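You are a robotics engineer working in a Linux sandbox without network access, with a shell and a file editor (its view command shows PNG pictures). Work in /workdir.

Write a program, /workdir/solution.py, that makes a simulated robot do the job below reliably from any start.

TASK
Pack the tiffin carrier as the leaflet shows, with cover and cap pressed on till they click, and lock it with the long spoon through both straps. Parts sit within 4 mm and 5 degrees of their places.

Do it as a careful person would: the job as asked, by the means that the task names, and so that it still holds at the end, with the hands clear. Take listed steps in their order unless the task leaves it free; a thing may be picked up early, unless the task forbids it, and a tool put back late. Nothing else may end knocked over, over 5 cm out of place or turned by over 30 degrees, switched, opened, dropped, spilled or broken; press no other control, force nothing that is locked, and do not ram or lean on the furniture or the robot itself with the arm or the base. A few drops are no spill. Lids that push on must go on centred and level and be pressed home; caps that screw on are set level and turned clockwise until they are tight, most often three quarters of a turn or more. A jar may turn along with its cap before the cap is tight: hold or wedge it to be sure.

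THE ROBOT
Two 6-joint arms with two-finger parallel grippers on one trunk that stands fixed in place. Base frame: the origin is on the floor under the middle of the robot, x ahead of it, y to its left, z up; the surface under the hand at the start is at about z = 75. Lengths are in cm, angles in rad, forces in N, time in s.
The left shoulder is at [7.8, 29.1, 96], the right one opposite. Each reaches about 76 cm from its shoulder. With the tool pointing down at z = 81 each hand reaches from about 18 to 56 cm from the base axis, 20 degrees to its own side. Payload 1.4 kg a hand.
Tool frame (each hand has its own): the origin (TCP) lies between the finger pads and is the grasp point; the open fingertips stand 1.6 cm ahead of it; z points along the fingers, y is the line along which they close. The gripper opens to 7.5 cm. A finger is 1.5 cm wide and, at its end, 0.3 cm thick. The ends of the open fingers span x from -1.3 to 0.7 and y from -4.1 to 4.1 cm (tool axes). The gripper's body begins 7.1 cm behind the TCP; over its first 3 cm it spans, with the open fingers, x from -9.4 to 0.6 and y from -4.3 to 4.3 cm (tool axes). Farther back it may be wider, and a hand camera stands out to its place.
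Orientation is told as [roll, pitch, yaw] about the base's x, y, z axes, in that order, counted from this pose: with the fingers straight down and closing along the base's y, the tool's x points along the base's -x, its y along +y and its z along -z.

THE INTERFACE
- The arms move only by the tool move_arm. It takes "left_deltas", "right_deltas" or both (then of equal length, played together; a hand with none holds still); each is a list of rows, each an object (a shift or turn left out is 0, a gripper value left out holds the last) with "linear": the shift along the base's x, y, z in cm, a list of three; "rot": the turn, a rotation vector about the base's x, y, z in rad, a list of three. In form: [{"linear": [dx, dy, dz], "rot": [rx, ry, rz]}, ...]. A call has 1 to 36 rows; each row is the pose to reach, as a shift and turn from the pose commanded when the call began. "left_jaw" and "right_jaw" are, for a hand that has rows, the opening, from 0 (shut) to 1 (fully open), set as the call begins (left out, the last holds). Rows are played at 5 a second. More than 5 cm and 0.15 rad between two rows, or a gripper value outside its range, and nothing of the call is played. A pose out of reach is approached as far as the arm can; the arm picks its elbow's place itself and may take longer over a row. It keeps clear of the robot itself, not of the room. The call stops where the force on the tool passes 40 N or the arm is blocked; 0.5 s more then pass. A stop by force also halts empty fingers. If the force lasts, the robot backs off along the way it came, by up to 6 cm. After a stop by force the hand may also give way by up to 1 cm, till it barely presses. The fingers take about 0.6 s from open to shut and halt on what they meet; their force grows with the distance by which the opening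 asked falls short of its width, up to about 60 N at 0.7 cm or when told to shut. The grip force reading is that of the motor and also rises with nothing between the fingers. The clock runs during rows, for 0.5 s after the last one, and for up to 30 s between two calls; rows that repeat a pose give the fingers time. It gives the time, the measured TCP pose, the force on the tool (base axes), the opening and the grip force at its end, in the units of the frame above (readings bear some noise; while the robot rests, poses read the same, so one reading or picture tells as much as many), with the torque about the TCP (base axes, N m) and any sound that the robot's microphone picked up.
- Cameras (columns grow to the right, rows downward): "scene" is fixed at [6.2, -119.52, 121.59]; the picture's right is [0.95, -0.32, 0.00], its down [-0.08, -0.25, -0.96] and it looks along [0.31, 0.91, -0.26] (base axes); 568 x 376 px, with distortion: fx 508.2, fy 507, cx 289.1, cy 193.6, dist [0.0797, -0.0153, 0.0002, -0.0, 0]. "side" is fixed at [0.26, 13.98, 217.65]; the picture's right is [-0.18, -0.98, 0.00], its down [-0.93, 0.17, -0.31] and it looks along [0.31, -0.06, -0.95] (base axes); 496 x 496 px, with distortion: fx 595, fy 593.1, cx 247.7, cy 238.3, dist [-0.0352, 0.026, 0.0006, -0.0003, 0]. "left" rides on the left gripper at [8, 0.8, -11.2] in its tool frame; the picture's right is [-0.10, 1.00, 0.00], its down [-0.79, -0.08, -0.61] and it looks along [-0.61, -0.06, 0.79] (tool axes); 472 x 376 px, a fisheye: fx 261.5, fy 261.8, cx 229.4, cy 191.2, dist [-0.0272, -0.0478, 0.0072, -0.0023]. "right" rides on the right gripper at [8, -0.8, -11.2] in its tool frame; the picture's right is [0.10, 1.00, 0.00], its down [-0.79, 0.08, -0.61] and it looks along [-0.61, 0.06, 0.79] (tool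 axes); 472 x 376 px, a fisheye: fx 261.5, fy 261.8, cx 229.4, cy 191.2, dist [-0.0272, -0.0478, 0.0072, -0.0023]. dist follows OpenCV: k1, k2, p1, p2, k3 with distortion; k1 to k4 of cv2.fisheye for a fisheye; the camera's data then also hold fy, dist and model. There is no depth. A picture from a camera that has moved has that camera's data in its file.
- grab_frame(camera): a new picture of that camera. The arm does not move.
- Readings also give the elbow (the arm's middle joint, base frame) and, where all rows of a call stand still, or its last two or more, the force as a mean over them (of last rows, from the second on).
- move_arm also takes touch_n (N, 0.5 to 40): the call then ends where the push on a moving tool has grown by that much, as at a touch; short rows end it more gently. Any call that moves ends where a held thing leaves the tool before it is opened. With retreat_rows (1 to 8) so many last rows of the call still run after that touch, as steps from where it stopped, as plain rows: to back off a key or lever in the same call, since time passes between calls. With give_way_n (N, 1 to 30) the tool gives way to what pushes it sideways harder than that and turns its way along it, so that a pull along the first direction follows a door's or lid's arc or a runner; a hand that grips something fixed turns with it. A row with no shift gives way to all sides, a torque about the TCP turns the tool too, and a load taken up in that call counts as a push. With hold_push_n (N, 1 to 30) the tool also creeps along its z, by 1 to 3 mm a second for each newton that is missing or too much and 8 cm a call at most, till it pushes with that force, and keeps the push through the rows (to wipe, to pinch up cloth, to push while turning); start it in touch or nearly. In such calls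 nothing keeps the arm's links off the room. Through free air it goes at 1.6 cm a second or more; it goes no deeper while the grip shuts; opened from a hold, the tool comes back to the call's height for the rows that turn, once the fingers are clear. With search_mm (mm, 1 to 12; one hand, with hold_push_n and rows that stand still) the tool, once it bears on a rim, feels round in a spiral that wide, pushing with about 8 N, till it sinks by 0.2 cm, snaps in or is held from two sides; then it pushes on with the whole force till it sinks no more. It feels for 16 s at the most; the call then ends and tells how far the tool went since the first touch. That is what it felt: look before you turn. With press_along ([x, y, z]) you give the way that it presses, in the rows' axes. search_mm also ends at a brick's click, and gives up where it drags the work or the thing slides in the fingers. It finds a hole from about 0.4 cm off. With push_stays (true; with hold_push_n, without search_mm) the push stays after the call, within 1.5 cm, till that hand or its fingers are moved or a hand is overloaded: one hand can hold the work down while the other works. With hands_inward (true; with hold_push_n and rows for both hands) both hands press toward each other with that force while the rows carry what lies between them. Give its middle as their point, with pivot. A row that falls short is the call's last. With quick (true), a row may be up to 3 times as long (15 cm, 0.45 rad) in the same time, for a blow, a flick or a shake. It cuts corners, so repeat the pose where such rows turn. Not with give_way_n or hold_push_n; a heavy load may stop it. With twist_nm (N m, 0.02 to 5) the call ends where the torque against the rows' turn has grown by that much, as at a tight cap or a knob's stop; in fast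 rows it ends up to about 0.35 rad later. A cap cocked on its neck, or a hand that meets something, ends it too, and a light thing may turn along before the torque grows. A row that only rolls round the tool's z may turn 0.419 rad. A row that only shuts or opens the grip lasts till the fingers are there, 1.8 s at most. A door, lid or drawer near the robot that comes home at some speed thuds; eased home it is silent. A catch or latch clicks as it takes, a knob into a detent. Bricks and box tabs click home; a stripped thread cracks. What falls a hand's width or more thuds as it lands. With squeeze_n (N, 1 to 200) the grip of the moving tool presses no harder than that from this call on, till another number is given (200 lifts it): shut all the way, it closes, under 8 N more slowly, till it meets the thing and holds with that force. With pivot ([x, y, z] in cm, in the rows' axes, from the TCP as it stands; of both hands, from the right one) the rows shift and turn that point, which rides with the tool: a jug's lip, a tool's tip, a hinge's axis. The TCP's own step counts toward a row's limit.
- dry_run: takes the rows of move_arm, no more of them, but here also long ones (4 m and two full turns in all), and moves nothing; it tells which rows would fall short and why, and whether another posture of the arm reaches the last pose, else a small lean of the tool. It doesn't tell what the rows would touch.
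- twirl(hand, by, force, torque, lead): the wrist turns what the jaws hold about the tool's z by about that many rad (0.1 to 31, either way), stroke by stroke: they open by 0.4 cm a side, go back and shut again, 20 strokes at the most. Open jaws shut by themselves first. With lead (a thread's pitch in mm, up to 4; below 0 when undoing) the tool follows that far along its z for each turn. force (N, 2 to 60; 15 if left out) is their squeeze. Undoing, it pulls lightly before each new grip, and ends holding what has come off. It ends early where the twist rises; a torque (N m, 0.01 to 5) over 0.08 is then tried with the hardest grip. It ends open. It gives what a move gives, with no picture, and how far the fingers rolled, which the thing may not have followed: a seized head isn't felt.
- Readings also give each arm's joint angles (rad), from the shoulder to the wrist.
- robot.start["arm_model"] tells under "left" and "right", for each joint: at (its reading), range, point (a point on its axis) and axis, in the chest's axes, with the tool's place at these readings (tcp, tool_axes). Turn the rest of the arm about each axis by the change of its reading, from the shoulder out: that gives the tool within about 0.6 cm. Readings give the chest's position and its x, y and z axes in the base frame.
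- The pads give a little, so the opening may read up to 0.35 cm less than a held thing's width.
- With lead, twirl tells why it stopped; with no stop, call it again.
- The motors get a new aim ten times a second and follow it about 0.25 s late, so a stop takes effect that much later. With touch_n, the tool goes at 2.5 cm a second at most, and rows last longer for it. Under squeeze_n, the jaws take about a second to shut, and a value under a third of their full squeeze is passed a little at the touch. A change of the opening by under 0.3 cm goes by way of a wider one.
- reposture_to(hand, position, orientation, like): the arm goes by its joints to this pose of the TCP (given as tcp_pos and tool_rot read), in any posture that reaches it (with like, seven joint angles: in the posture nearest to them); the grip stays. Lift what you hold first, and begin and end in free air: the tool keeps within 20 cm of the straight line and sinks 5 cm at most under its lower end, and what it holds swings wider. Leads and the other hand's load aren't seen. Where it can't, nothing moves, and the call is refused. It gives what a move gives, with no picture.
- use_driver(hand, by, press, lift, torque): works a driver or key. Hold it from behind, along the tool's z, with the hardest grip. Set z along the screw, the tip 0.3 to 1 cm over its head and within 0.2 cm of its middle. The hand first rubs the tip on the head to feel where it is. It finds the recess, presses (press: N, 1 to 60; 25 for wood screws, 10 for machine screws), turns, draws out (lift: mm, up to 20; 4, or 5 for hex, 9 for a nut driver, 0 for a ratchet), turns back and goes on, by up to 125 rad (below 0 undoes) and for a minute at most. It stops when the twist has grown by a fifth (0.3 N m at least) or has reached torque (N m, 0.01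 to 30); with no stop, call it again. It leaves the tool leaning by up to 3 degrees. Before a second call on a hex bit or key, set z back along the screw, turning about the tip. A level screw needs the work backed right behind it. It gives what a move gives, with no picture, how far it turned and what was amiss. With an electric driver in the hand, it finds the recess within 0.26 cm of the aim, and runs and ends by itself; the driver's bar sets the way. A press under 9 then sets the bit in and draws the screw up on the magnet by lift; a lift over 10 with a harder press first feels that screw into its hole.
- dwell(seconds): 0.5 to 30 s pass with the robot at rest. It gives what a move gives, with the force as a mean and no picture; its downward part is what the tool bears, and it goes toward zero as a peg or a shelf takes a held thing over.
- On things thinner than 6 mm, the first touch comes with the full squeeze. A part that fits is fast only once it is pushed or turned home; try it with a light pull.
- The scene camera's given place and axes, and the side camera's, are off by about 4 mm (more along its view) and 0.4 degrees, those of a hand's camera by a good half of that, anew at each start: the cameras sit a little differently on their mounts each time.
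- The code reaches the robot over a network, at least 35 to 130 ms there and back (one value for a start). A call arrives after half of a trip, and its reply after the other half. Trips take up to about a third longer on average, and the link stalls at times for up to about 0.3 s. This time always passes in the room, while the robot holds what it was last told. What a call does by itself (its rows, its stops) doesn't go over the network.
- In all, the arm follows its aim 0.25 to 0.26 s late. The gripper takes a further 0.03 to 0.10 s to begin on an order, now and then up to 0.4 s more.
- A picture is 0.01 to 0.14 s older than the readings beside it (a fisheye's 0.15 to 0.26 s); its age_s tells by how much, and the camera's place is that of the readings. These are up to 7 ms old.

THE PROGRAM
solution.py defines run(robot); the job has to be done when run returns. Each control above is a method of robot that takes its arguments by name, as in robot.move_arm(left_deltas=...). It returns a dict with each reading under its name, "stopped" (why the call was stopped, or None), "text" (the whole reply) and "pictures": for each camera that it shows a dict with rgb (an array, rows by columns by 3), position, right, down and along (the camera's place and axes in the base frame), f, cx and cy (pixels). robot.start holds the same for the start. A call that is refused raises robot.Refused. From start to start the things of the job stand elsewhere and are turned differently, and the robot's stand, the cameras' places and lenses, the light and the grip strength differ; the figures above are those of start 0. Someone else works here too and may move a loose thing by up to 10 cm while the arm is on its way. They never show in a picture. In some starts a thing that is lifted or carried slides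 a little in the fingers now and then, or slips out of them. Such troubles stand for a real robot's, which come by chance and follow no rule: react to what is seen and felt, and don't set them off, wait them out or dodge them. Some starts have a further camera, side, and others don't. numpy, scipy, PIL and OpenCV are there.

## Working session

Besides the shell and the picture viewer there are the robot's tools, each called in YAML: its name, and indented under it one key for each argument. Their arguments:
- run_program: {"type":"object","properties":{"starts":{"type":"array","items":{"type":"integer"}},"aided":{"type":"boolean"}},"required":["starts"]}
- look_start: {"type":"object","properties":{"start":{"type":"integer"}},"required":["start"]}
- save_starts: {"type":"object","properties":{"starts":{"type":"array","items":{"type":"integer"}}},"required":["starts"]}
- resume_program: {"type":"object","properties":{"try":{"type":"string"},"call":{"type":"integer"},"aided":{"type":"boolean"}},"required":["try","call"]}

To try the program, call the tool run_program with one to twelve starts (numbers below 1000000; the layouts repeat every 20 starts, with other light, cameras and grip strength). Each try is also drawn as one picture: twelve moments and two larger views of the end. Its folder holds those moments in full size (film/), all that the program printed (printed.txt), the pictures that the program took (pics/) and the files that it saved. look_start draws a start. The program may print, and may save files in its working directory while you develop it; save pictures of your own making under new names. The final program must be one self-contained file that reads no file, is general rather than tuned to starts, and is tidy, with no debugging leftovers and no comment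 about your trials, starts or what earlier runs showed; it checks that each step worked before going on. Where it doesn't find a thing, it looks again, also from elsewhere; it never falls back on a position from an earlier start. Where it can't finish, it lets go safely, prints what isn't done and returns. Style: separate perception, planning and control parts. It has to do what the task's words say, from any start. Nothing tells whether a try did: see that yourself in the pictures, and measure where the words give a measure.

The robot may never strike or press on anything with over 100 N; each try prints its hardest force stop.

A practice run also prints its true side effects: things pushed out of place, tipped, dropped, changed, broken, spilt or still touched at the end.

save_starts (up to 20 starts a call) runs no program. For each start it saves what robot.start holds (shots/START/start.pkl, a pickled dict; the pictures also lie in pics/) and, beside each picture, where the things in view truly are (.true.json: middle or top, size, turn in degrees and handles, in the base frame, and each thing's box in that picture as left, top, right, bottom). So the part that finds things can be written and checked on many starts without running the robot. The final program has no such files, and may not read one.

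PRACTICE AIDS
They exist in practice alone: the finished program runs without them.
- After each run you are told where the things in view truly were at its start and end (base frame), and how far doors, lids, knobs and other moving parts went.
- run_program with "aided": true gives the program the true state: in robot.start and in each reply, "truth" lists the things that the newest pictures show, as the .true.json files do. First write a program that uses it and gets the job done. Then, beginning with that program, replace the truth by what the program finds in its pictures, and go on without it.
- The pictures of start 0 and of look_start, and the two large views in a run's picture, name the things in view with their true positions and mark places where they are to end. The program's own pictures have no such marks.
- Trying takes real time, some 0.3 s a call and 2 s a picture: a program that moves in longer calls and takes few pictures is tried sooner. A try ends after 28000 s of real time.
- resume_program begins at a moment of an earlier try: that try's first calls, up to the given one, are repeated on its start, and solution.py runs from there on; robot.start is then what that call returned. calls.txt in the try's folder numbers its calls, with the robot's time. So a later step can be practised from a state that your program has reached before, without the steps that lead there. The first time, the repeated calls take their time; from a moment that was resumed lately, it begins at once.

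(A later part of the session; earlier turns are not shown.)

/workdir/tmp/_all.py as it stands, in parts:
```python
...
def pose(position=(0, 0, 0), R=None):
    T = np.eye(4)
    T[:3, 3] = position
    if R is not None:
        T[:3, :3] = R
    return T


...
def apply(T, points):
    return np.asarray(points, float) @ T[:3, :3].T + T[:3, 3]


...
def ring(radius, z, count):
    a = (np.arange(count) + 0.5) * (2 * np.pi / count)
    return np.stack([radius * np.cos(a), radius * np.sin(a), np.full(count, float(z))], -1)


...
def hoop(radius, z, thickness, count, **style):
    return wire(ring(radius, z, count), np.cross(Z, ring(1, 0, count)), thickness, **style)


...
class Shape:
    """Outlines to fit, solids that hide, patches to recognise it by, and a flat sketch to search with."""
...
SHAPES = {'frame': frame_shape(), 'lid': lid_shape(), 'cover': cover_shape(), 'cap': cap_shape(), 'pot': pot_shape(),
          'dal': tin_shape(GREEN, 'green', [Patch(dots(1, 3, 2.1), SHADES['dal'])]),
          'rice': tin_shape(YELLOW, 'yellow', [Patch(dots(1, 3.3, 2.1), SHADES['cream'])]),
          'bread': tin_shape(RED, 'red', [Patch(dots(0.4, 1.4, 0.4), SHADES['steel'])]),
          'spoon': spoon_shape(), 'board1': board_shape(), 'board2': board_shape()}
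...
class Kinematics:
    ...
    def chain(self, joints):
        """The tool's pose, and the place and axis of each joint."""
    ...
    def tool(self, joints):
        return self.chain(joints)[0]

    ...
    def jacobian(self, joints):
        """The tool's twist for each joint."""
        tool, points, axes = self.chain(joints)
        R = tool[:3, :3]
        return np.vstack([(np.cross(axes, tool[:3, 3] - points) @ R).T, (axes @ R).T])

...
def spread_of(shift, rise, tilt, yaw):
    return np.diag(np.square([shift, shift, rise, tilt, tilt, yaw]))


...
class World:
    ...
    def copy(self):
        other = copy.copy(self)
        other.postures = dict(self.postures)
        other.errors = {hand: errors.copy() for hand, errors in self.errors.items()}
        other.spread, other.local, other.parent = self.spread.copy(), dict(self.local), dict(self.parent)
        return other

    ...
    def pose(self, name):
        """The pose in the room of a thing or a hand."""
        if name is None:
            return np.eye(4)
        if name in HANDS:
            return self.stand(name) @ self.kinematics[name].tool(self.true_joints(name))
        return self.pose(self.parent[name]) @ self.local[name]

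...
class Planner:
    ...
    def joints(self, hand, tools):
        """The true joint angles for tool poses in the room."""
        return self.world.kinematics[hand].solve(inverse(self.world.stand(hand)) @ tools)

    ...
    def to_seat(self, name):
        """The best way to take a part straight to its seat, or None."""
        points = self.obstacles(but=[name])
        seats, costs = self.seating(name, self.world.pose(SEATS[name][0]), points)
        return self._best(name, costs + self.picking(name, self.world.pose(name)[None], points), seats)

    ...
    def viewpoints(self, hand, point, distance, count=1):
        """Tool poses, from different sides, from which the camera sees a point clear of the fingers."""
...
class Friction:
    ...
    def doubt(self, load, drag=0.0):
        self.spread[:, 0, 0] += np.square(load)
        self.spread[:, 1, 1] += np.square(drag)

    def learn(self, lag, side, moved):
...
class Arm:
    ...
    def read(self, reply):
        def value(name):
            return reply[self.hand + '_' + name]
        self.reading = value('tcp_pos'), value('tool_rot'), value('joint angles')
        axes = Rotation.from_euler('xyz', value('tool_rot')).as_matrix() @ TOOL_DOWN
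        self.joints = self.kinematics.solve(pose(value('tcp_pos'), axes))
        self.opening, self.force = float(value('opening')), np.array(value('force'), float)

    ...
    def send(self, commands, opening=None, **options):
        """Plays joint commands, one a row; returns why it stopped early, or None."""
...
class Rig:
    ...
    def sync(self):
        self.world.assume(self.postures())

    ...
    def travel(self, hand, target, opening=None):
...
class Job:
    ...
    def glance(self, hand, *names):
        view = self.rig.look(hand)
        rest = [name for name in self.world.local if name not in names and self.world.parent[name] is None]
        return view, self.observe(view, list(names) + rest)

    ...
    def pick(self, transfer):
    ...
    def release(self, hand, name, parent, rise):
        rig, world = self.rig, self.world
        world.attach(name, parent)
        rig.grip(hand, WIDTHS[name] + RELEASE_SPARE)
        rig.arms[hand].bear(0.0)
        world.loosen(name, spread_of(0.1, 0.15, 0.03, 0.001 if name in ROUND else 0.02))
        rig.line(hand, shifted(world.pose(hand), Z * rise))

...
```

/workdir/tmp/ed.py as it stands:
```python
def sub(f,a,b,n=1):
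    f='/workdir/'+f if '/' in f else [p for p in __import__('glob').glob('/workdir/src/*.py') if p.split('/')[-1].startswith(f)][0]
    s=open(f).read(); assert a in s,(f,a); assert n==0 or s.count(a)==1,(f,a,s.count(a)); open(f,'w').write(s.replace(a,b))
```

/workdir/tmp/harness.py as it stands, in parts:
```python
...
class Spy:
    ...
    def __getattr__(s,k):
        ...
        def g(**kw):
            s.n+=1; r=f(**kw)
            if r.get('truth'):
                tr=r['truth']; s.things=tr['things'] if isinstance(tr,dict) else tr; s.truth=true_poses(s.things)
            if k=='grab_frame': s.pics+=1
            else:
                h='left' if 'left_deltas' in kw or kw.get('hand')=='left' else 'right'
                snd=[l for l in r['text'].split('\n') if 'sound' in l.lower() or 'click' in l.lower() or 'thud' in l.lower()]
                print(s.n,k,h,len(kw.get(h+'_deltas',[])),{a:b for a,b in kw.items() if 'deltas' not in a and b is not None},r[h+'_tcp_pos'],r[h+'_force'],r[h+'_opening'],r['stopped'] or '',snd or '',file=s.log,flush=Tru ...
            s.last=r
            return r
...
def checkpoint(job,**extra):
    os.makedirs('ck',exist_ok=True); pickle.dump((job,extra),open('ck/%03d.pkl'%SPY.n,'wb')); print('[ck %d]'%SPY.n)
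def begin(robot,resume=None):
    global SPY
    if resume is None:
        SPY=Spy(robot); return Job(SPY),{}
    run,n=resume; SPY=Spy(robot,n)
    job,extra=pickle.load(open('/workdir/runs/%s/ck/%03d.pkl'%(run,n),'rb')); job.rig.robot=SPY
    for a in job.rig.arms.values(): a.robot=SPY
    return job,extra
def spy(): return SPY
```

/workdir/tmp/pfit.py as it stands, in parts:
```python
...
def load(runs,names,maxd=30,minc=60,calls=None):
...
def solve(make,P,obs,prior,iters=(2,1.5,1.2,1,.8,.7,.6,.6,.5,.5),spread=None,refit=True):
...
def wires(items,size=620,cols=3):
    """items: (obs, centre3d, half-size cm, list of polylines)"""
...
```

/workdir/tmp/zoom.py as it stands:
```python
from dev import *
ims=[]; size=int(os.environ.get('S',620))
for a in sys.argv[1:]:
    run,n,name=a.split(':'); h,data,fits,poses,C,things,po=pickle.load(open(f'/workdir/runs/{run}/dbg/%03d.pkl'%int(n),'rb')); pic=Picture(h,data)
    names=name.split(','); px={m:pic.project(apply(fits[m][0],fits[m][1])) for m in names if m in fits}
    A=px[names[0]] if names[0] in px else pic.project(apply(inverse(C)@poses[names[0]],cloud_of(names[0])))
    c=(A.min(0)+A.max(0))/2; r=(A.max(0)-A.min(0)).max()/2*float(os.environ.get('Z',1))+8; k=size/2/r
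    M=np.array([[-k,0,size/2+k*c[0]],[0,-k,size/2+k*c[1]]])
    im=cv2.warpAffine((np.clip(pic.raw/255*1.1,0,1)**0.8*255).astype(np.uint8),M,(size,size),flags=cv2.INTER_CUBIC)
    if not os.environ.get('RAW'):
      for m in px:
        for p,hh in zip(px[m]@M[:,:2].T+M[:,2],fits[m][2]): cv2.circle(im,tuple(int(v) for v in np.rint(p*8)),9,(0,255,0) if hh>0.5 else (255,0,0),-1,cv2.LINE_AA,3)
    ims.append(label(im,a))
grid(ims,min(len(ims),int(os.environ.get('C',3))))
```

View /workdir/tmp/a.jpg

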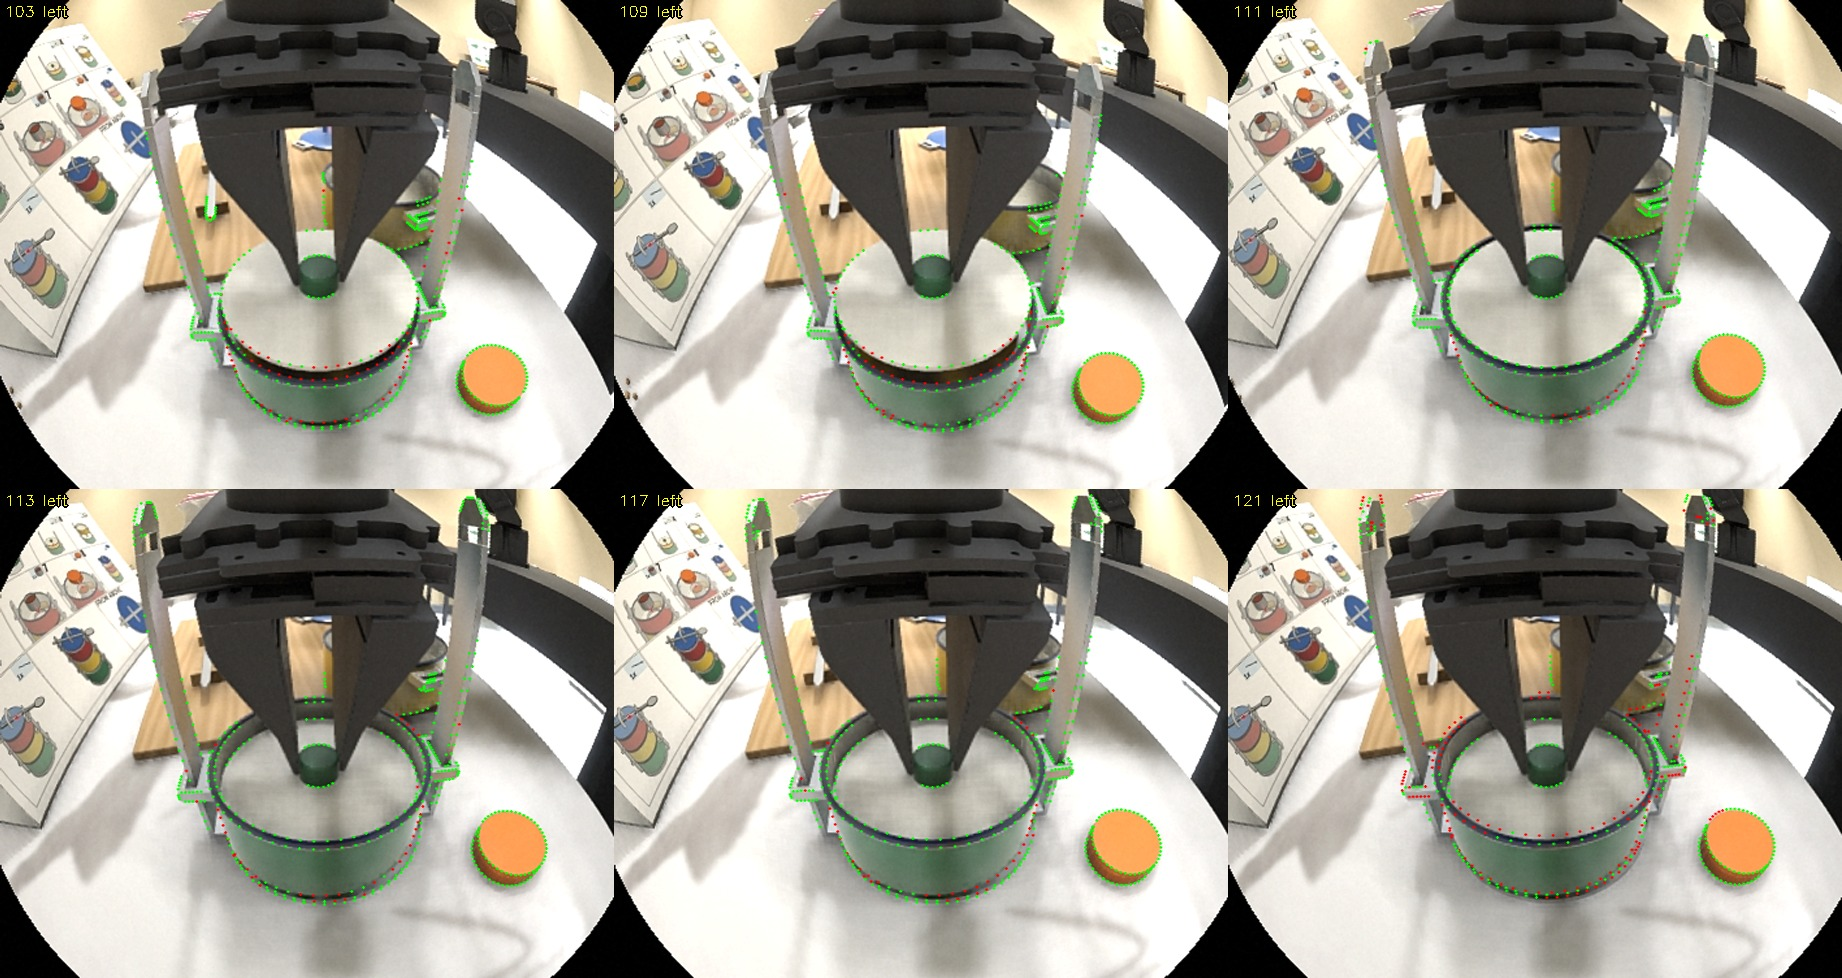

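```bash
cd /workdir && python3 - <<'EOF'
import sys; sys.path.insert(0,'tmp')
from ed import sub
sub('tmp/harness.py',"""snd=[l for l in r['text'].split('\\n') if 'sound' in l.lower() or 'click' in l.lower() or 'thud' in l.lower()]""","""snd=[l for l in r['text'].split('\\n') if l.strip() and not l.startswith(('time_s','left','right','chest','truth'))]""")
EOF
cat > /workdir/solution.py <<'EOF'
import sys; sys.path.insert(0,'/workdir/tmp')
from harness import *
def run(robot):
    job,ex=begin(robot,('015_start23',113)); rig,world=job.rig,job.world
    t,seat=ex['t'],ex['seat']
    name,hand='cover',t.hand; base='dal'; arm=rig.arms[hand]
    c0=arm.command.copy(); KP=np.array([80,80,80,10,10,10.]); log=[]
    def push(F):
        J=arm.kinematics.jacobian(arm.joints); R=arm.kinematics.tool(arm.joints)[:3,:3]
        tau=J[:3].T@(R.T@(-Z*F))/100
        s=arm.send(list(np.linspace(arm.command,c0+tau/KP,7)[1:])+[c0+tau/KP]*3); rig.sync(); L=spy().last
        print(F,s,L[hand+'_tcp_pos'],L[hand+'_mean force'],[l for l in L['text'].split('\n') if l.strip() and not l.startswith(('time_s','left','right','chest'))])
        return s
    for F in (10,20,0,-5,0,25,33,36,0,-5,0):
        if push(F): break
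        if F<=0:
            spy().grab_frame(camera=hand); print({n:T[0][:3,3] for n,T in spy().truth.items() if n in('cover','dal')})
    print([k for k in spy().last if 'left' not in k and 'right' not in k])
    checkpoint(job,t=t,seat=seat)
EOF
```

```text
(no output)
```

resume_program:
  try: "015_start23"
  call: 113
  aided: true

```text
start 23: the program ran to its end; ended at 281 s after 11 calls; force stops 0; side effects: tf cover is still touched; picture: runs/016_start23/film.png
truly, at the start (base frame, cm): carrier frame middle [42.2, 3.1, 82.6], turned -89.0 degrees; dal tin middle [40.1, 19.0, 77.8], turned 94.0 degrees; rice tin middle [31.3, -12.8, 77.8], turned -74.0 degrees; bread tin middle [30.1, 39.0, 77.8], turned -90.0 degrees; pickle pot middle [24.7, 28.9, 77.1], turned -159.0 degrees; carrier lid middle [31.3, -33.6, 77.8], turned 30.0 degrees; locking spoon middle [46.2, -21.3, 76.9], turned -84.0 degrees; dal cover middle [40.9, 33.3, 76.5], turned 178.0 degrees; pot cap middle [29.3, 3.8, 75.5], turned 52.0 degrees; second tiffin board middle [40.5, -24.0, 76.0], turned -84.0 degrees; first tiffin board middle [35.8, 31.0, 75.4], turned -90.0 degrees; tumbler middle [53.0, 19.5, 79.6], turned -90.0 degrees; teaspoon middle [49.5, 33.0, 75.7], turned -84.0 degrees; leaflet middle [66.0, -21.5, 88.3], turned -90.0 degrees; toothpick holder middle [27.8, -46.1, 76.4], turned -46.0 degrees; mug middle [66.5, 17.5, 79.7], turned 110.0 degrees
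truly, at the end (base frame, cm): carrier frame middle [38.2, -0.8, 82.6], turned 178.0 degrees; dal tin middle [38.3, -0.8, 77.4], turned -3.0 degrees; rice tin middle [31.3, -12.8, 77.8], turned -74.0 degrees; bread tin middle [30.1, 39.0, 77.8], turned -90.0 degrees; pickle pot middle [24.7, 28.9, 77.1], turned -159.0 degrees; carrier lid middle [31.3, -33.6, 77.8], turned 30.0 degrees; locking spoon middle [46.2, -21.3, 76.9], turned -84.0 degrees; dal cover middle [38.3, -0.8, 78.4], turned 175.0 degrees; pot cap middle [29.3, 3.8, 75.5], turned 52.0 degrees; bread crumb middle [59.8, 4.7, 75.2], turned 60.0 degrees; bread crumb middle [61.0, 5.0, 75.2], turned -90.0 degrees; second tiffin board middle [40.5, -24.0, 76.0], turned -84.0 degrees; bread crumb middle [61.4, 3.7, 75.2], turned -40.0 degrees; tumbler middle [53.0, 19.5, 79.6], turned -90.0 degrees; holder cap middle [25.4, -48.4, 76.4], turned -49.0 degrees; toothpick holder middle [27.8, -46.1, 76.4], turned -46.0 degrees
10 None [37.86, -1.28, 80.28] [-0.07, 0.07, 11.53] ['heard: snap']
20 None [37.78, -1.16, 80.06] [0.16, 0.01, 20.81] []
0 None [37.99, -1.27, 80.47] [-0.65, 0.31, 2.44] []
{'dal': array([38.3, -0.7, 75.4]), 'cover': array([38.3, -0.7, 77.7])}
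-5 None [37.98, -1.37, 80.57] [-0.94, 0.68, -1.88] []
{'dal': array([38.3, -0.8, 75.4]), 'cover': array([38.3, -0.8, 77.7])}
0 None [37.92, -1.39, 80.48] [-0.62, 0.7, 3.0] []
{'dal': array([38.3, -0.8, 75.4]), 'cover': array([38.3, -0.8, 77.7])}
25 None [37.53, -1.03, 79.84] [0.58, 0.17, 24.73] []
33 None [37.42, -0.84, 79.28] [-0.33, -0.26, 30.91] []
36 stopped in row 8 (left hand): the arm was blocked; the commanded pose is now the measured one [37.97, -1.3, 80.42] [0.1, -0.86, 33.96] ['stops so far: 1', 'stopped in row 8 (left hand): the arm was blocked; the commanded pose is now the measured one']
['stopped', 'text', 'time_s', 'chest position', 'chest axes', 'stops so far', 'truth', 'pictures']
[ck 124]
```

```bash
cd /workdir/tmp && python3 - <<'EOF'
from ed import sub
sub('k','''    LOAD_SAG = np.array([1, 9, 7, 4, 4, 1]) * 1e-3
''','''    STIFFNESS = np.array([80, 80, 80, 10, 10, 10.0])
''')
sub('k','''        self.side, self.load, self.astray = np.zeros(6), 0.0, False
''','''        self.side, self.bend, self.astray = np.zeros(6), np.zeros(6), False
        self.load, self.load_centre = 0.0, np.zeros(3)
''')
sub('k','''        self.command, self.text = np.array(commands[-1]), reply['text']
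        if reply.get('stopped'):
            self.command, self.astray = self.joints + self.friction.lag(0), True
            self.friction.doubt(self.LOAD_SAG + 0.006)
        return reply.get('stopped')
''','''        self.command = np.array(commands[-1])
        self.clicked |= bool(re.search(r'heard:.*(snap|click)', reply['text']))
        if reply.get('stopped'):
            self.command, self.bend, self.astray = self.joints.copy(), np.zeros(6), True
            self.friction.doubt(0.008)
        return reply.get('stopped')

    def lead_for(self, joints, force, point):
        """How far the commands must lead the soft joints for an upward force (N) at a point of the tool."""
        tool, points, axes = self.kinematics.chain(joints)
        return 0.01 * force * np.cross(axes, apply(tool, point) - points)[:, 2] / self.STIFFNESS
''')
sub('k',"self.side, self.bend, self.astray = np.zeros(6), np.zeros(6), False","self.side, self.bend, self.astray, self.clicked = np.zeros(6), np.zeros(6), False, False")
sub('k','''        """Leads each joint by its lag and its play, so that the links follow the path. In free air the lags are learnt."""''','''        """Leads each joint by its lag, play and load, so that the links follow the path. In free air the lags are learnt."""''')
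sub('k',"command, commands, run = self.command.copy(), [], np.zeros(6)","command, commands, run = self.command - self.bend, [], np.zeros(6)")
sub('k','''            commands.append(command)
        stopped = self.send(commands + [command], **options)''','''            self.bend = self.lead_for(links, 9.81 * self.load, self.load_centre)
            commands.append(command + self.bend)
        stopped = self.send(commands + commands[-1:], **options)''')
sub('k',"self.friction.learn(self.command - self.joints,","self.friction.learn(command - self.joints,")
sub('k','''    def bear(self, load):
        self.friction.doubt(self.LOAD_SAG * abs(load - self.load) / 0.2)
        self.load = load
''','''    def press(self, force, point):
        """Stays in place and presses down with a force (N) at a point of the tool."""
        bend = self.lead_for(self.joints, -force, point)
        commands = list(np.linspace(self.command, self.command + bend - self.bend, 7)[1:])
        self.bend = bend
        return self.send(commands + commands[-1:])

    def bear(self, load, centre=(0, 0, 0)):
        """From now on the hand carries this mass (kg), with its centre at this point of the tool."""
        self.friction.doubt(0.3 * self.lead_for(self.joints, 9.81 * (load - self.load), centre))
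        self.load, self.load_centre = load, np.array(centre, float)
''')
sub('k','''        self.command, self.astray = self.joints.copy(), False
        self.read(self.robot.reposture_to(hand=self.hand, position=position, orientation=orientation, like=like))
        self.friction.terms[:, 0] = 0
        self.friction.doubt(self.LOAD_SAG * self.load / 0.2)''','''        joints, self.astray = self.joints.copy(), False
        try:
            self.read(self.robot.reposture_to(hand=self.hand, position=position, orientation=orientation, like=like))
        except self.robot.Refused:
            return
        self.command, self.bend = joints, np.zeros(6)
        self.friction.terms[:, 0] = 0
        self.friction.doubt(0.004)''')
sub('a',"import itertools\n","import itertools\nimport re\n")
sub('l','''            if best < 1 or attempt == tries:''','''            if best < 1 + 0.3 * attempt or attempt == tries:''')
sub('l',"onward, tries=6)","onward, tries=10)")
sub('l','''    def offset(self''','''    def press(self, hand, force, point):
        stopped = self.arms[hand].press(force, point)
        self.sync()
        return stopped

    def offset(self''')
EOF
cat > /workdir/solution.py <<'EOF'
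import sys; sys.path.insert(0,'/workdir/tmp')
from harness import *
def run(robot):
    job,ex=begin(robot,('015_start23',113)); rig,world=job.rig,job.world
    for a in rig.arms.values(): a.bend=np.zeros(6); a.clicked=False; a.load_centre=np.zeros(3)
    t,seat=ex['t'],ex['seat']
    name,hand='cover',t.hand; base='dal'; arm=rig.arms[hand]
    for F in (2,4,6,8,10,14):
        rig.press(hand,F,world.local[name][:3,3]); print(F,arm.clicked,arm.force)
        if arm.clicked: break
    print([k for k in spy().last if 'left' not in k and 'right' not in k])
    rig.press(hand,0,world.local[name][:3,3])
    job.release(hand,name,base,14); job.glance(hand,name,base,'frame')
    for name in ('rice','bread'):
        t=job.planner.to_seat(name); print(name,t.hand,t.cost)
        job.pick(t); job.seat(t); print(rig.arms[t.hand].friction.terms.T*1e3)
    for v in job.planner.viewpoints(t.hand,world.pose('bread')[:3,3],18,3):
        rig.travel(t.hand,v); job.glance(t.hand,'frame','bread','rice','dal')
    checkpoint(job)
EOF
python3 - <<'EOF'
import sys; sys.path.insert(0,'/workdir/tmp')
from ed import sub
sub('m',"rig.arms[hand].bear(MASSES[name])","rig.arms[hand].bear(MASSES[name], apply(world.local[name], Z))")
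sub('h',"'frame': 0.15,","'frame': 0.35,")
EOF
```

```text
(no output)
```

resume_program:
  try: "015_start23"
  call: 113
  aided: true

```text
start 23: the program ran to its end; ended at 425 s after 73 calls; force stops 0; side effects: none; picture: runs/017_start23/film.png
truly, at the start (base frame, cm): carrier frame middle [42.2, 3.1, 82.6], turned -89.0 degrees; dal tin middle [40.1, 19.0, 77.8], turned 94.0 degrees; rice tin middle [31.3, -12.8, 77.8], turned -74.0 degrees; bread tin middle [30.1, 39.0, 77.8], turned -90.0 degrees; pickle pot middle [24.7, 28.9, 77.1], turned -159.0 degrees; carrier lid middle [31.3, -33.6, 77.8], turned 30.0 degrees; locking spoon middle [46.2, -21.3, 76.9], turned -84.0 degrees; dal cover middle [40.9, 33.3, 76.5], turned 178.0 degrees; pot cap middle [29.3, 3.8, 75.5], turned 52.0 degrees; second tiffin board middle [40.5, -24.0, 76.0], turned -84.0 degrees; first tiffin board middle [35.8, 31.0, 75.4], turned -90.0 degrees; tumbler middle [53.0, 19.5, 79.6], turned -90.0 degrees; teaspoon middle [49.5, 33.0, 75.7], turned -84.0 degrees; leaflet middle [66.0, -21.5, 88.3], turned -90.0 degrees; toothpick holder middle [27.8, -46.1, 76.4], turned -46.0 degrees; mug middle [66.5, 17.5, 79.7], turned 110.0 degrees
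truly, at the end (base frame, cm): carrier frame middle [38.2, -0.8, 82.6], turned 178.0 degrees; dal tin middle [38.3, -0.7, 77.4], turned -3.0 degrees; rice tin middle [38.1, -0.8, 81.4], turned 179.0 degrees; bread tin middle [38.1, -0.8, 85.4], turned 179.0 degrees; pickle pot middle [24.7, 28.9, 77.1], turned -159.0 degrees; carrier lid middle [31.3, -33.6, 77.8], turned 30.0 degrees; locking spoon middle [46.2, -21.3, 76.9], turned -84.0 degrees; dal cover middle [38.3, -0.7, 78.4], turned 175.0 degrees; pot cap middle [29.3, 3.8, 75.5], turned 52.0 degrees; holder cap middle [25.4, -48.4, 76.4], turned -49.0 degrees; toothpick holder middle [27.8, -46.1, 76.4], turned -46.0 degrees; second tiffin board middle [40.5, -24.0, 76.0], turned -84.0 degrees; tumbler middle [53.0, 19.5, 79.6], turned -90.0 degrees; curry plate middle [29.6, -61.7, 76.4], turned -50.0 degrees; jug lid middle [48.2, -70.2, 97.0], turned 28.0 degrees; leaflet middle [66.0, -21.5, 88.3], turned -90.0 degrees
2 True [-0.9  0.2  4.8]
['stopped', 'text', 'time_s', 'chest position', 'chest axes', 'heard', 'truth', 'pictures']
rice right 0.4513788878917694
  pick rice [-0.08 -0.02 -0.03 -0.   -0.01  0.  ]
  opening 0.35
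  held 0.8985299700745761 [ 0.01  0.1   0.14  0.01 -0.01  0.01]
   above [ 0.02 -0.03 12.07 -0.21  0.03 -0.36] [0.04 0.03 0.04 0.44 0.41 0.36] [ 0.8  0.9 -1.4]
   gate [-0.03 -0.03  9.16  0.06 -0.38  0.76] [0.03 0.03 0.04 0.37 0.35 0.31] [ 0.5  0.3 -2.8]
   trimmed [-0.02  0.02  8.93 -0.05 -0.23  0.17] [0.04 0.03 0.04 0.38 0.35 0.31] [ 0.1 -0.9 -2.7]
   gate [ 0.01 -0.02  8.94  0.02 -0.26  0.12] [0.03 0.03 0.04 0.33 0.31 0.27] [ 0.1 -0.9 -2.7]
   trimmed [ 0.01 -0.02  8.94  0.02 -0.26  0.12] [0.03 0.03 0.04 0.33 0.31 0.27] [ 0.1 -0.9 -2.7]
   at 7.0 [ 0.07 -0.08  7.24  0.12 -0.67 -0.15] [0.03 0.02 0.03 0.3  0.28 0.25] [ 0.6  0.  -1.7]
   at 4.0 [-0.08 -0.01  4.08 -0.06 -0.05  0.01] [0.03 0.02 0.03 0.28 0.26 0.23] [ 0.1  0.2 -1.8]
   at 0.6 [-0.06 -0.02  0.62  0.12 -0.09 -0.  ] [0.02 0.02 0.03 0.27 0.25 0.23] [ 0.5 -1.2 -1.9]
   down [-0.04 -0.03  0.03 -0.    0.04 -0.04] [0.03 0.03 0.04 0.28 0.26 0.23] [0.  0.2 2.4]
   released [-0.05 -0.02  0.19 -0.07 -0.64 -0.02] [0.04 0.04 0.06 0.8  0.75 0.49] [ 0.2 -0.1  0.1]
[[-0.14  3.39 -4.56  0.07 -2.59  0.1 ]
 [ 2.42 10.84 10.22 11.01  6.8   7.07]]
bread left 0.0
  pick bread [-0.06 -0.    0.   -0.    0.   -0.  ]
  opening 0.29
  held 0.8909983750413282 [ 0.09 -0.06  0.17 -0.02 -0.    0.  ]
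   above [ 0.15  0.05  8.54 -0.81 -0.78 -0.16] [0.04 0.04 0.04 0.44 0.44 0.38] [-0.8  0.  -0.9]
   gate [ 0.07 -0.11  4.89 -0.16 -0.25  0.44] [0.03 0.03 0.04 0.37 0.37 0.32] [-0.5  1.3 -1.2]
   trimmed [-0.02 -0.03  4.74  0.67 -0.11 -0.27] [0.04 0.04 0.05 0.38 0.38 0.33] [-0.6 -0.8 -0.7]
   gate [-0.03 -0.02  4.69  0.69  0.08 -0.35] [0.03 0.03 0.04 0.33 0.32 0.29] [-0.6 -0.8 -0.7]
   trimmed [-0.   -0.01  4.75  0.76 -0.49  0.08] [0.04 0.04 0.04 0.34 0.34 0.3 ] [-0.9  0.1 -1.5]
   at 3.0 [ 0.03 -0.04  2.91  0.32 -0.44 -0.77] [0.03 0.03 0.03 0.3  0.3  0.26] [-0.6 -0.6 -0.9]
   at 0.6 [-0.06 -0.08  0.82 -0.45 -0.08 -0.2 ] [0.03 0.02 0.03 0.28 0.28 0.25] [ 1.1 -0.9 -1.1]
   down [-0.1  -0.09  0.08 -0.2   0.12 -0.14] [0.04 0.03 0.04 0.29 0.29 0.26] [-0.1  0.5  4.3]
   released [-0.04 -0.05  0.17 -0.02 -0.69 -0.11] [0.04 0.04 0.05 0.7  0.68 0.54] [ 0.5 -0.1 -0.7]
[[-1.27  1.98 -4.87  5.59 -2.07  0.75]
 [ 3.51 12.92  8.69  3.85  6.42  8.41]]
[ck 186]
```

```bash
cd /workdir/tmp && export OMP_NUM_THREADS=1 OPENBLAS_NUM_THREADS=1; grep look ../runs/017_start23/calls.log | cut -c1-150| tail -22; L=$(ls ../runs/017_start23/dbg | sed 's/.pkl//' | tail -4); RAW=1 Z=1.1 C=2 S=700 python3 zoom.py $(for n in $L; do echo 017_start23:$n:bread; done)
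```

```text
121 look right  rice 0.90/1.00/270/10 board1 0.94/0.98/32/6 cap 0.92/1.00/34/5 frame 0.84/1.00/56/6 spoon 0.68/0.98/67/2
123 look right  rice 0.90/0.96/247/1 board1 0.94/0.99/31/2 frame 0.79/1.00/30/1 spoon 0.59/0.99/71/4
131 look right  rice 0.90/0.90/230/0 board1 0.94/0.98/34/4 frame 0.84/1.00/38/1 spoon 0.64/0.99/73/1
135 look right  rice 0.89/0.86/229/0 frame 0.87/1.00/138/2 board1 0.95/0.85/87/2 board2 0.93/1.00/25/2 lid 0.91/0.63/161/1 spoon 0.94/0.90/133/0
137 look right  rice 0.89/0.87/225/0 frame 0.83/1.00/116/3 board1 0.96/0.85/85/2 board2 0.92/1.00/24/1 lid 0.88/0.64/140/1 spoon 0.93/0.89/133/0
139 look right  rice 0.88/0.87/225/0 frame 0.79/1.00/116/3 board1 0.96/0.85/87/1 board2 0.92/1.00/24/1 lid 0.89/0.65/141/1 spoon 0.95/0.89/133/1
141 look right  rice 0.88/0.89/176/0 frame 0.78/1.00/96/3 board1 0.95/0.83/84/3 board2 0.92/1.00/22/2 lid 0.88/0.64/135/1 spoon 0.93/0.90/133/1
143 look right  rice 0.87/0.87/176/0 frame 0.92/1.00/158/22 board1 0.95/0.86/81/2 board2 0.91/1.00/21/1 lid 0.86/0.69/128/1 spoon 0.88/0.90/133/3
145 look right  rice 0.90/0.75/130/0 frame 0.89/1.00/125/5 board1 0.97/0.83/76/3 lid 0.83/0.77/88/0 cap 0.92/0.90/24/7 spoon 0.83/0.99/126/5
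149 look right  rice 0.89/0.99/200/1 frame 0.89/1.00/191/21 board1 0.96/0.84/95/3 board2 0.93/1.00/27/0 lid 0.93/0.65/143/1 spoon 0.97/0.89/133/0
153 look left  bread 0.82/1.00/232/6 board2 0.94/0.83/43/1
155 look left  bread 0.86/0.96/209/4 board2 0.94/0.81/35/0
162 look left  bread 0.89/0.78/189/0 board2 0.92/0.72/31/0
165 look left  bread 0.90/0.73/189/0 frame 0.91/1.00/94/1 board1 0.92/0.79/35/2 board2 0.96/0.96/43/1 spoon 0.94/0.89/94/1
167 look left  bread 0.91/0.65/189/0 frame 0.92/1.00/90/3 board1 0.94/0.81/33/1 board2 0.95/0.97/42/2 spoon 0.90/0.91/99/1
170 look left  bread 0.91/0.63/189/0 frame 0.92/1.00/84/2 board1 0.92/0.81/34/2 board2 0.95/0.97/42/0 spoon 0.92/0.89/98/1
174 look left  bread 0.91/0.72/159/0 frame 0.88/1.00/69/1 board1 0.94/0.83/33/1 board2 0.95/0.97/42/0 spoon 0.91/0.90/98/0
176 look left  bread 0.93/0.77/133/0 frame 0.91/1.00/115/3 board1 0.94/0.86/32/0 board2 0.95/0.98/42/0 spoon 0.91/0.95/98/1
180 look left  bread 0.85/1.00/184/0 frame 0.82/1.00/137/9 board1 0.96/0.79/44/1 board2 0.95/0.95/44/1 spoon 0.95/0.93/133/1
182 look left  frame 0.87/1.00/132/8 bread 0.83/0.99/162/2 rice 0.74/1.00/83/2 dal 0.51/1.00/58/3 board1 0.95/0.83/80/2 lid 0.92/0.84/207/3 spoon 0.92
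184 look left  frame 0.94/1.00/183/12 bread 0.82/0.93/189/4 rice 0.81/1.00/115/1 dal 0.68/1.00/114/3 board1 0.94/0.78/39/3 lid 0.91/0.94/74/1 cap 0.94
186 look left  frame 0.93/1.00/99/1 bread 0.84/0.99/163/4 rice 0.86/1.00/81/3 dal 0.39/1.00/56/1 board1 0.96/0.97/45/4 board2 0.97/0.99/75/3 cap 0.93/
```

View /workdir/tmp/a.jpg

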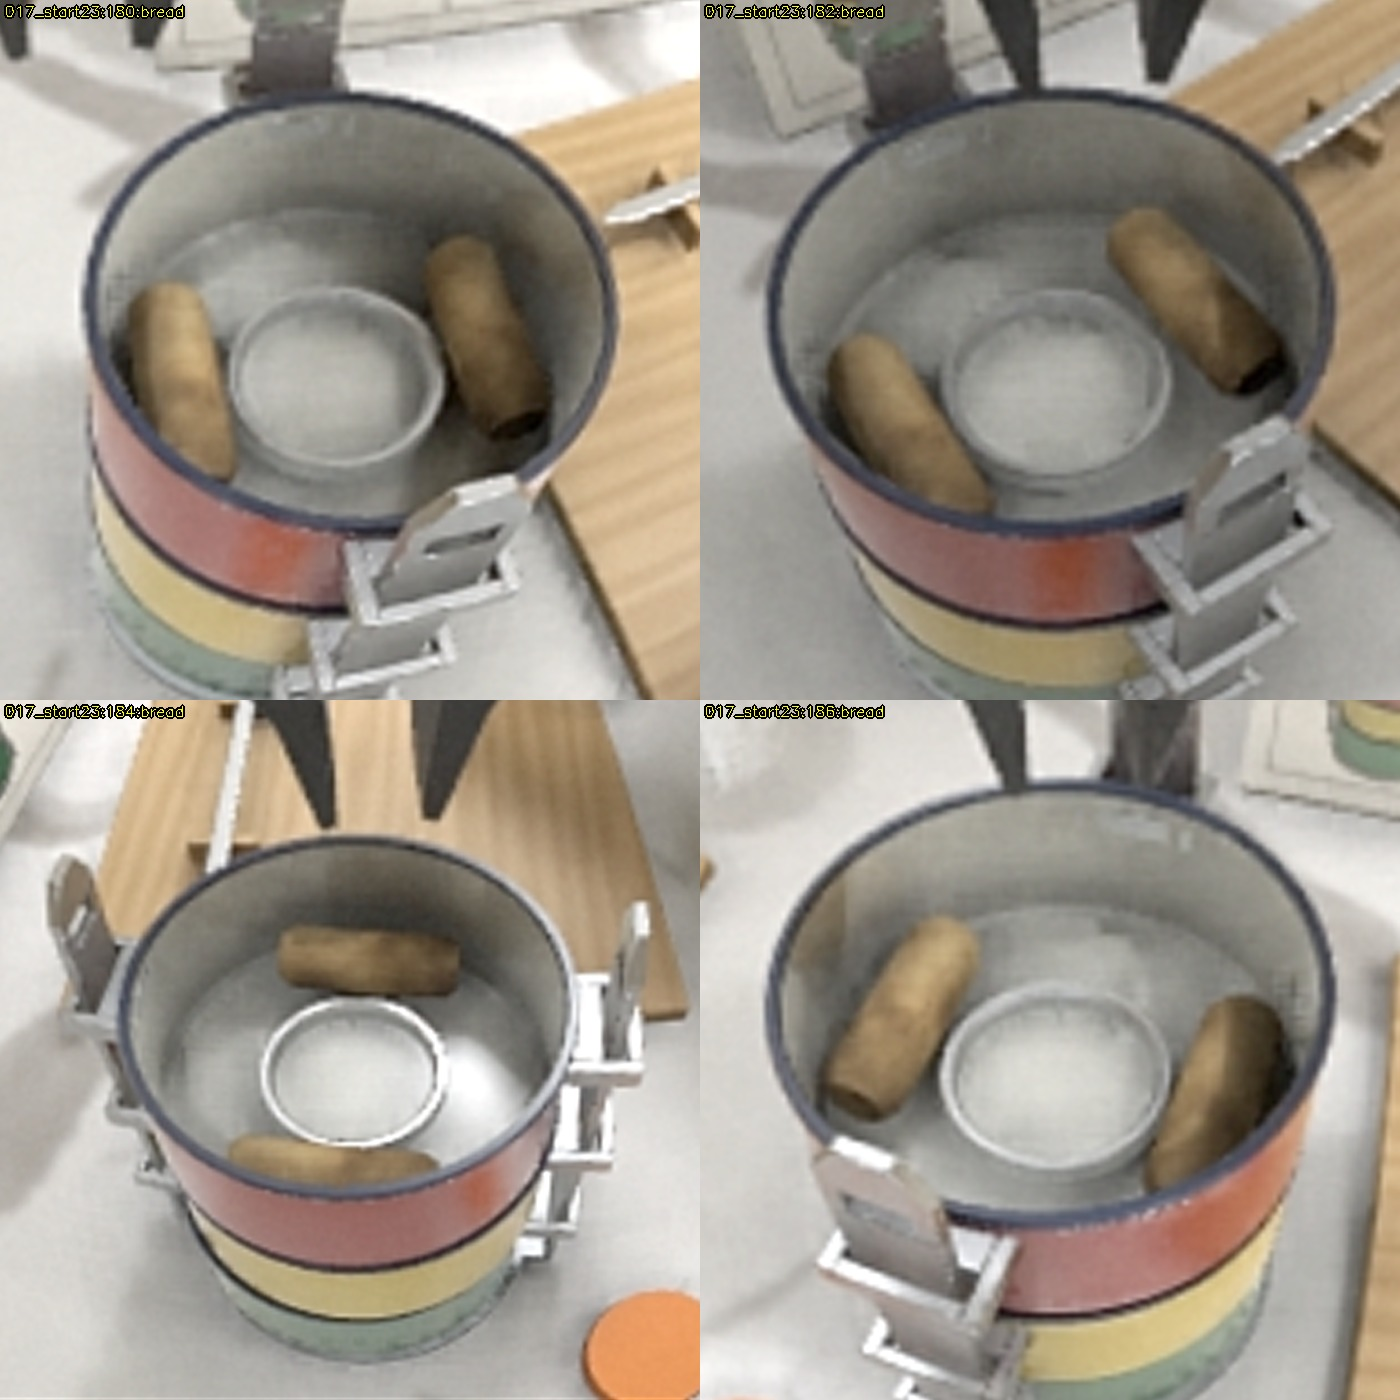

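```bash
cd /workdir/tmp && cat > p5.py <<'EOF'
from pfit import *
def make(n,P):
    S=SHAPES['bread']
    return Shape(S.outlines+[hoop(P['r'],P['z'],P['t'],40)],S.solids)
obs=load(['017_*'],['bread'],maxd=30,minc=50,calls=[180,182,184,186,153]); print(len(obs))
for z in (.5,.8):
  P=solve(make,dict(r=2.05,z=z,t=.1),obs,dict(r=.2,z=.3,t=.05),spread=spread_of(.05,.05,.005,.01))
wires([(o,(0,0,.5),4.5,[ring(P['r']-P['t'],P['z'],24),ring(P['r']+P['t'],.3,24)]+[[(-2.1,s*3.1,1.0),(2.1,s*3.1,1.0)] for s in(1,-1)]) for o in obs[-3:]])
EOF
export OMP_NUM_THREADS=1 OPENBLAS_NUM_THREADS=1; python3 p5.py; python3 - <<'EOF'
import pickle,sys
sys.path.insert(0,'/workdir/tmp')
from dev import *
th=pickle.load(open('/workdir/runs/017_start23/dbg/184.pkl','rb'))[5]
for t in th: print({k:v for k,v in t.items() if k!='box'})
EOF
```

```text
5
0 share 0.819
9 share 0.857
r 2.017(0.004)  z 0.705(0.012)  t 0.003(0.004)
0 share 0.842
9 share 0.842
r 2.050(0.004)  z 0.884(0.012)  t 0.071(0.004)
{'name': 'carrier frame', 'centre': [38.2, -0.8, 82.6], 'size': [11.6, 10.0, 15.2], 'yaw': 178.0, 'tilt': 0, 'foot_top_z': [75.0, 90.2]}
{'name': 'dal tin', 'centre': [38.3, -0.7, 77.4], 'size': [12.4, 9.6, 4.0], 'yaw': -3.0, 'tilt': 0, 'foot_top_z': [75.4, 79.4]}
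{'name': 'rice tin', 'centre': [38.1, -0.8, 81.4], 'size': [12.4, 9.6, 4.0], 'yaw': 179.0, 'tilt': 0, 'foot_top_z': [79.4, 83.4]}
{'name': 'bread tin', 'centre': [38.1, -0.8, 85.4], 'size': [12.4, 9.6, 4.0], 'yaw': 179.0, 'tilt': 0, 'foot_top_z': [83.4, 87.4]}
{'name': 'pickle pot', 'centre': [24.7, 28.9, 77.1], 'size': [3.6, 3.6, 2.6], 'yaw': -159.0, 'tilt': 0, 'foot_top_z': [75.8, 78.4]}
{'name': 'carrier lid', 'centre': [31.3, -33.6, 77.8], 'size': [12.4, 9.6, 3.9], 'yaw': 30.0, 'tilt': 0, 'foot_top_z': [75.8, 79.7]}
{'name': 'locking spoon', 'centre': [46.2, -21.3, 76.9], 'size': [17.9, 3.0, 0.7], 'yaw': -84.0, 'tilt': 0, 'foot_top_z': [76.6, 77.3]}
{'name': 'dal cover', 'centre': [38.3, -0.7, 78.4], 'size': [8.9, 8.9, 1.4], 'yaw': 175.0, 'tilt': 0, 'foot_top_z': [77.7, 79.1]}
{'name': 'pot cap', 'centre': [29.3, 3.8, 75.5], 'size': [4.2, 4.2, 1.0], 'yaw': 52.0, 'tilt': 0, 'foot_top_z': [75.0, 76.0]}
{'name': 'holder cap', 'centre': [25.4, -48.4, 76.4], 'size': [2.9, 2.9, 1.1], 'yaw': -49.0, 'tilt': 90, 'foot_top_z': [75.0, 77.9]}
{'name': 'toothpick holder', 'centre': [27.8, -46.1, 76.4], 'size': [2.9, 2.9, 6.2], 'yaw': -46.0, 'tilt': 90, 'foot_top_z': [75.0, 77.9]}
{'name': 'tumbler', 'centre': [53.0, 19.5, 79.6], 'size': [8.0, 7.8, 9.2], 'yaw': -90.0, 'tilt': 0, 'foot_top_z': [75.0, 84.2]}
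{'name': 'bread crumb', 'centre': [61.0, 5.0, 75.2], 'size': [0.8, 0.6, 0.4], 'yaw': -90.0, 'tilt': 0, 'foot_top_z': [75.0, 75.4]}
{'name': 'second tiffin board', 'centre': [40.5, -24.0, 76.0], 'size': [32.0, 23.0, 2.0], 'yaw': -84.0, 'tilt': 0, 'foot_top_z': [75.0, 77.0]}
{'name': 'curry plate', 'centre': [29.6, -61.7, 76.4], 'size': [18.5, 18.5, 2.8], 'yaw': -50.0, 'tilt': 0, 'foot_top_z': [75.0, 77.8]}
{'name': 'bread crumb', 'centre': [61.7, 6.1, 75.2], 'size': [0.7, 0.6, 0.4], 'yaw': 10.0, 'tilt': 0, 'foot_top_z': [75.0, 75.4]}
```

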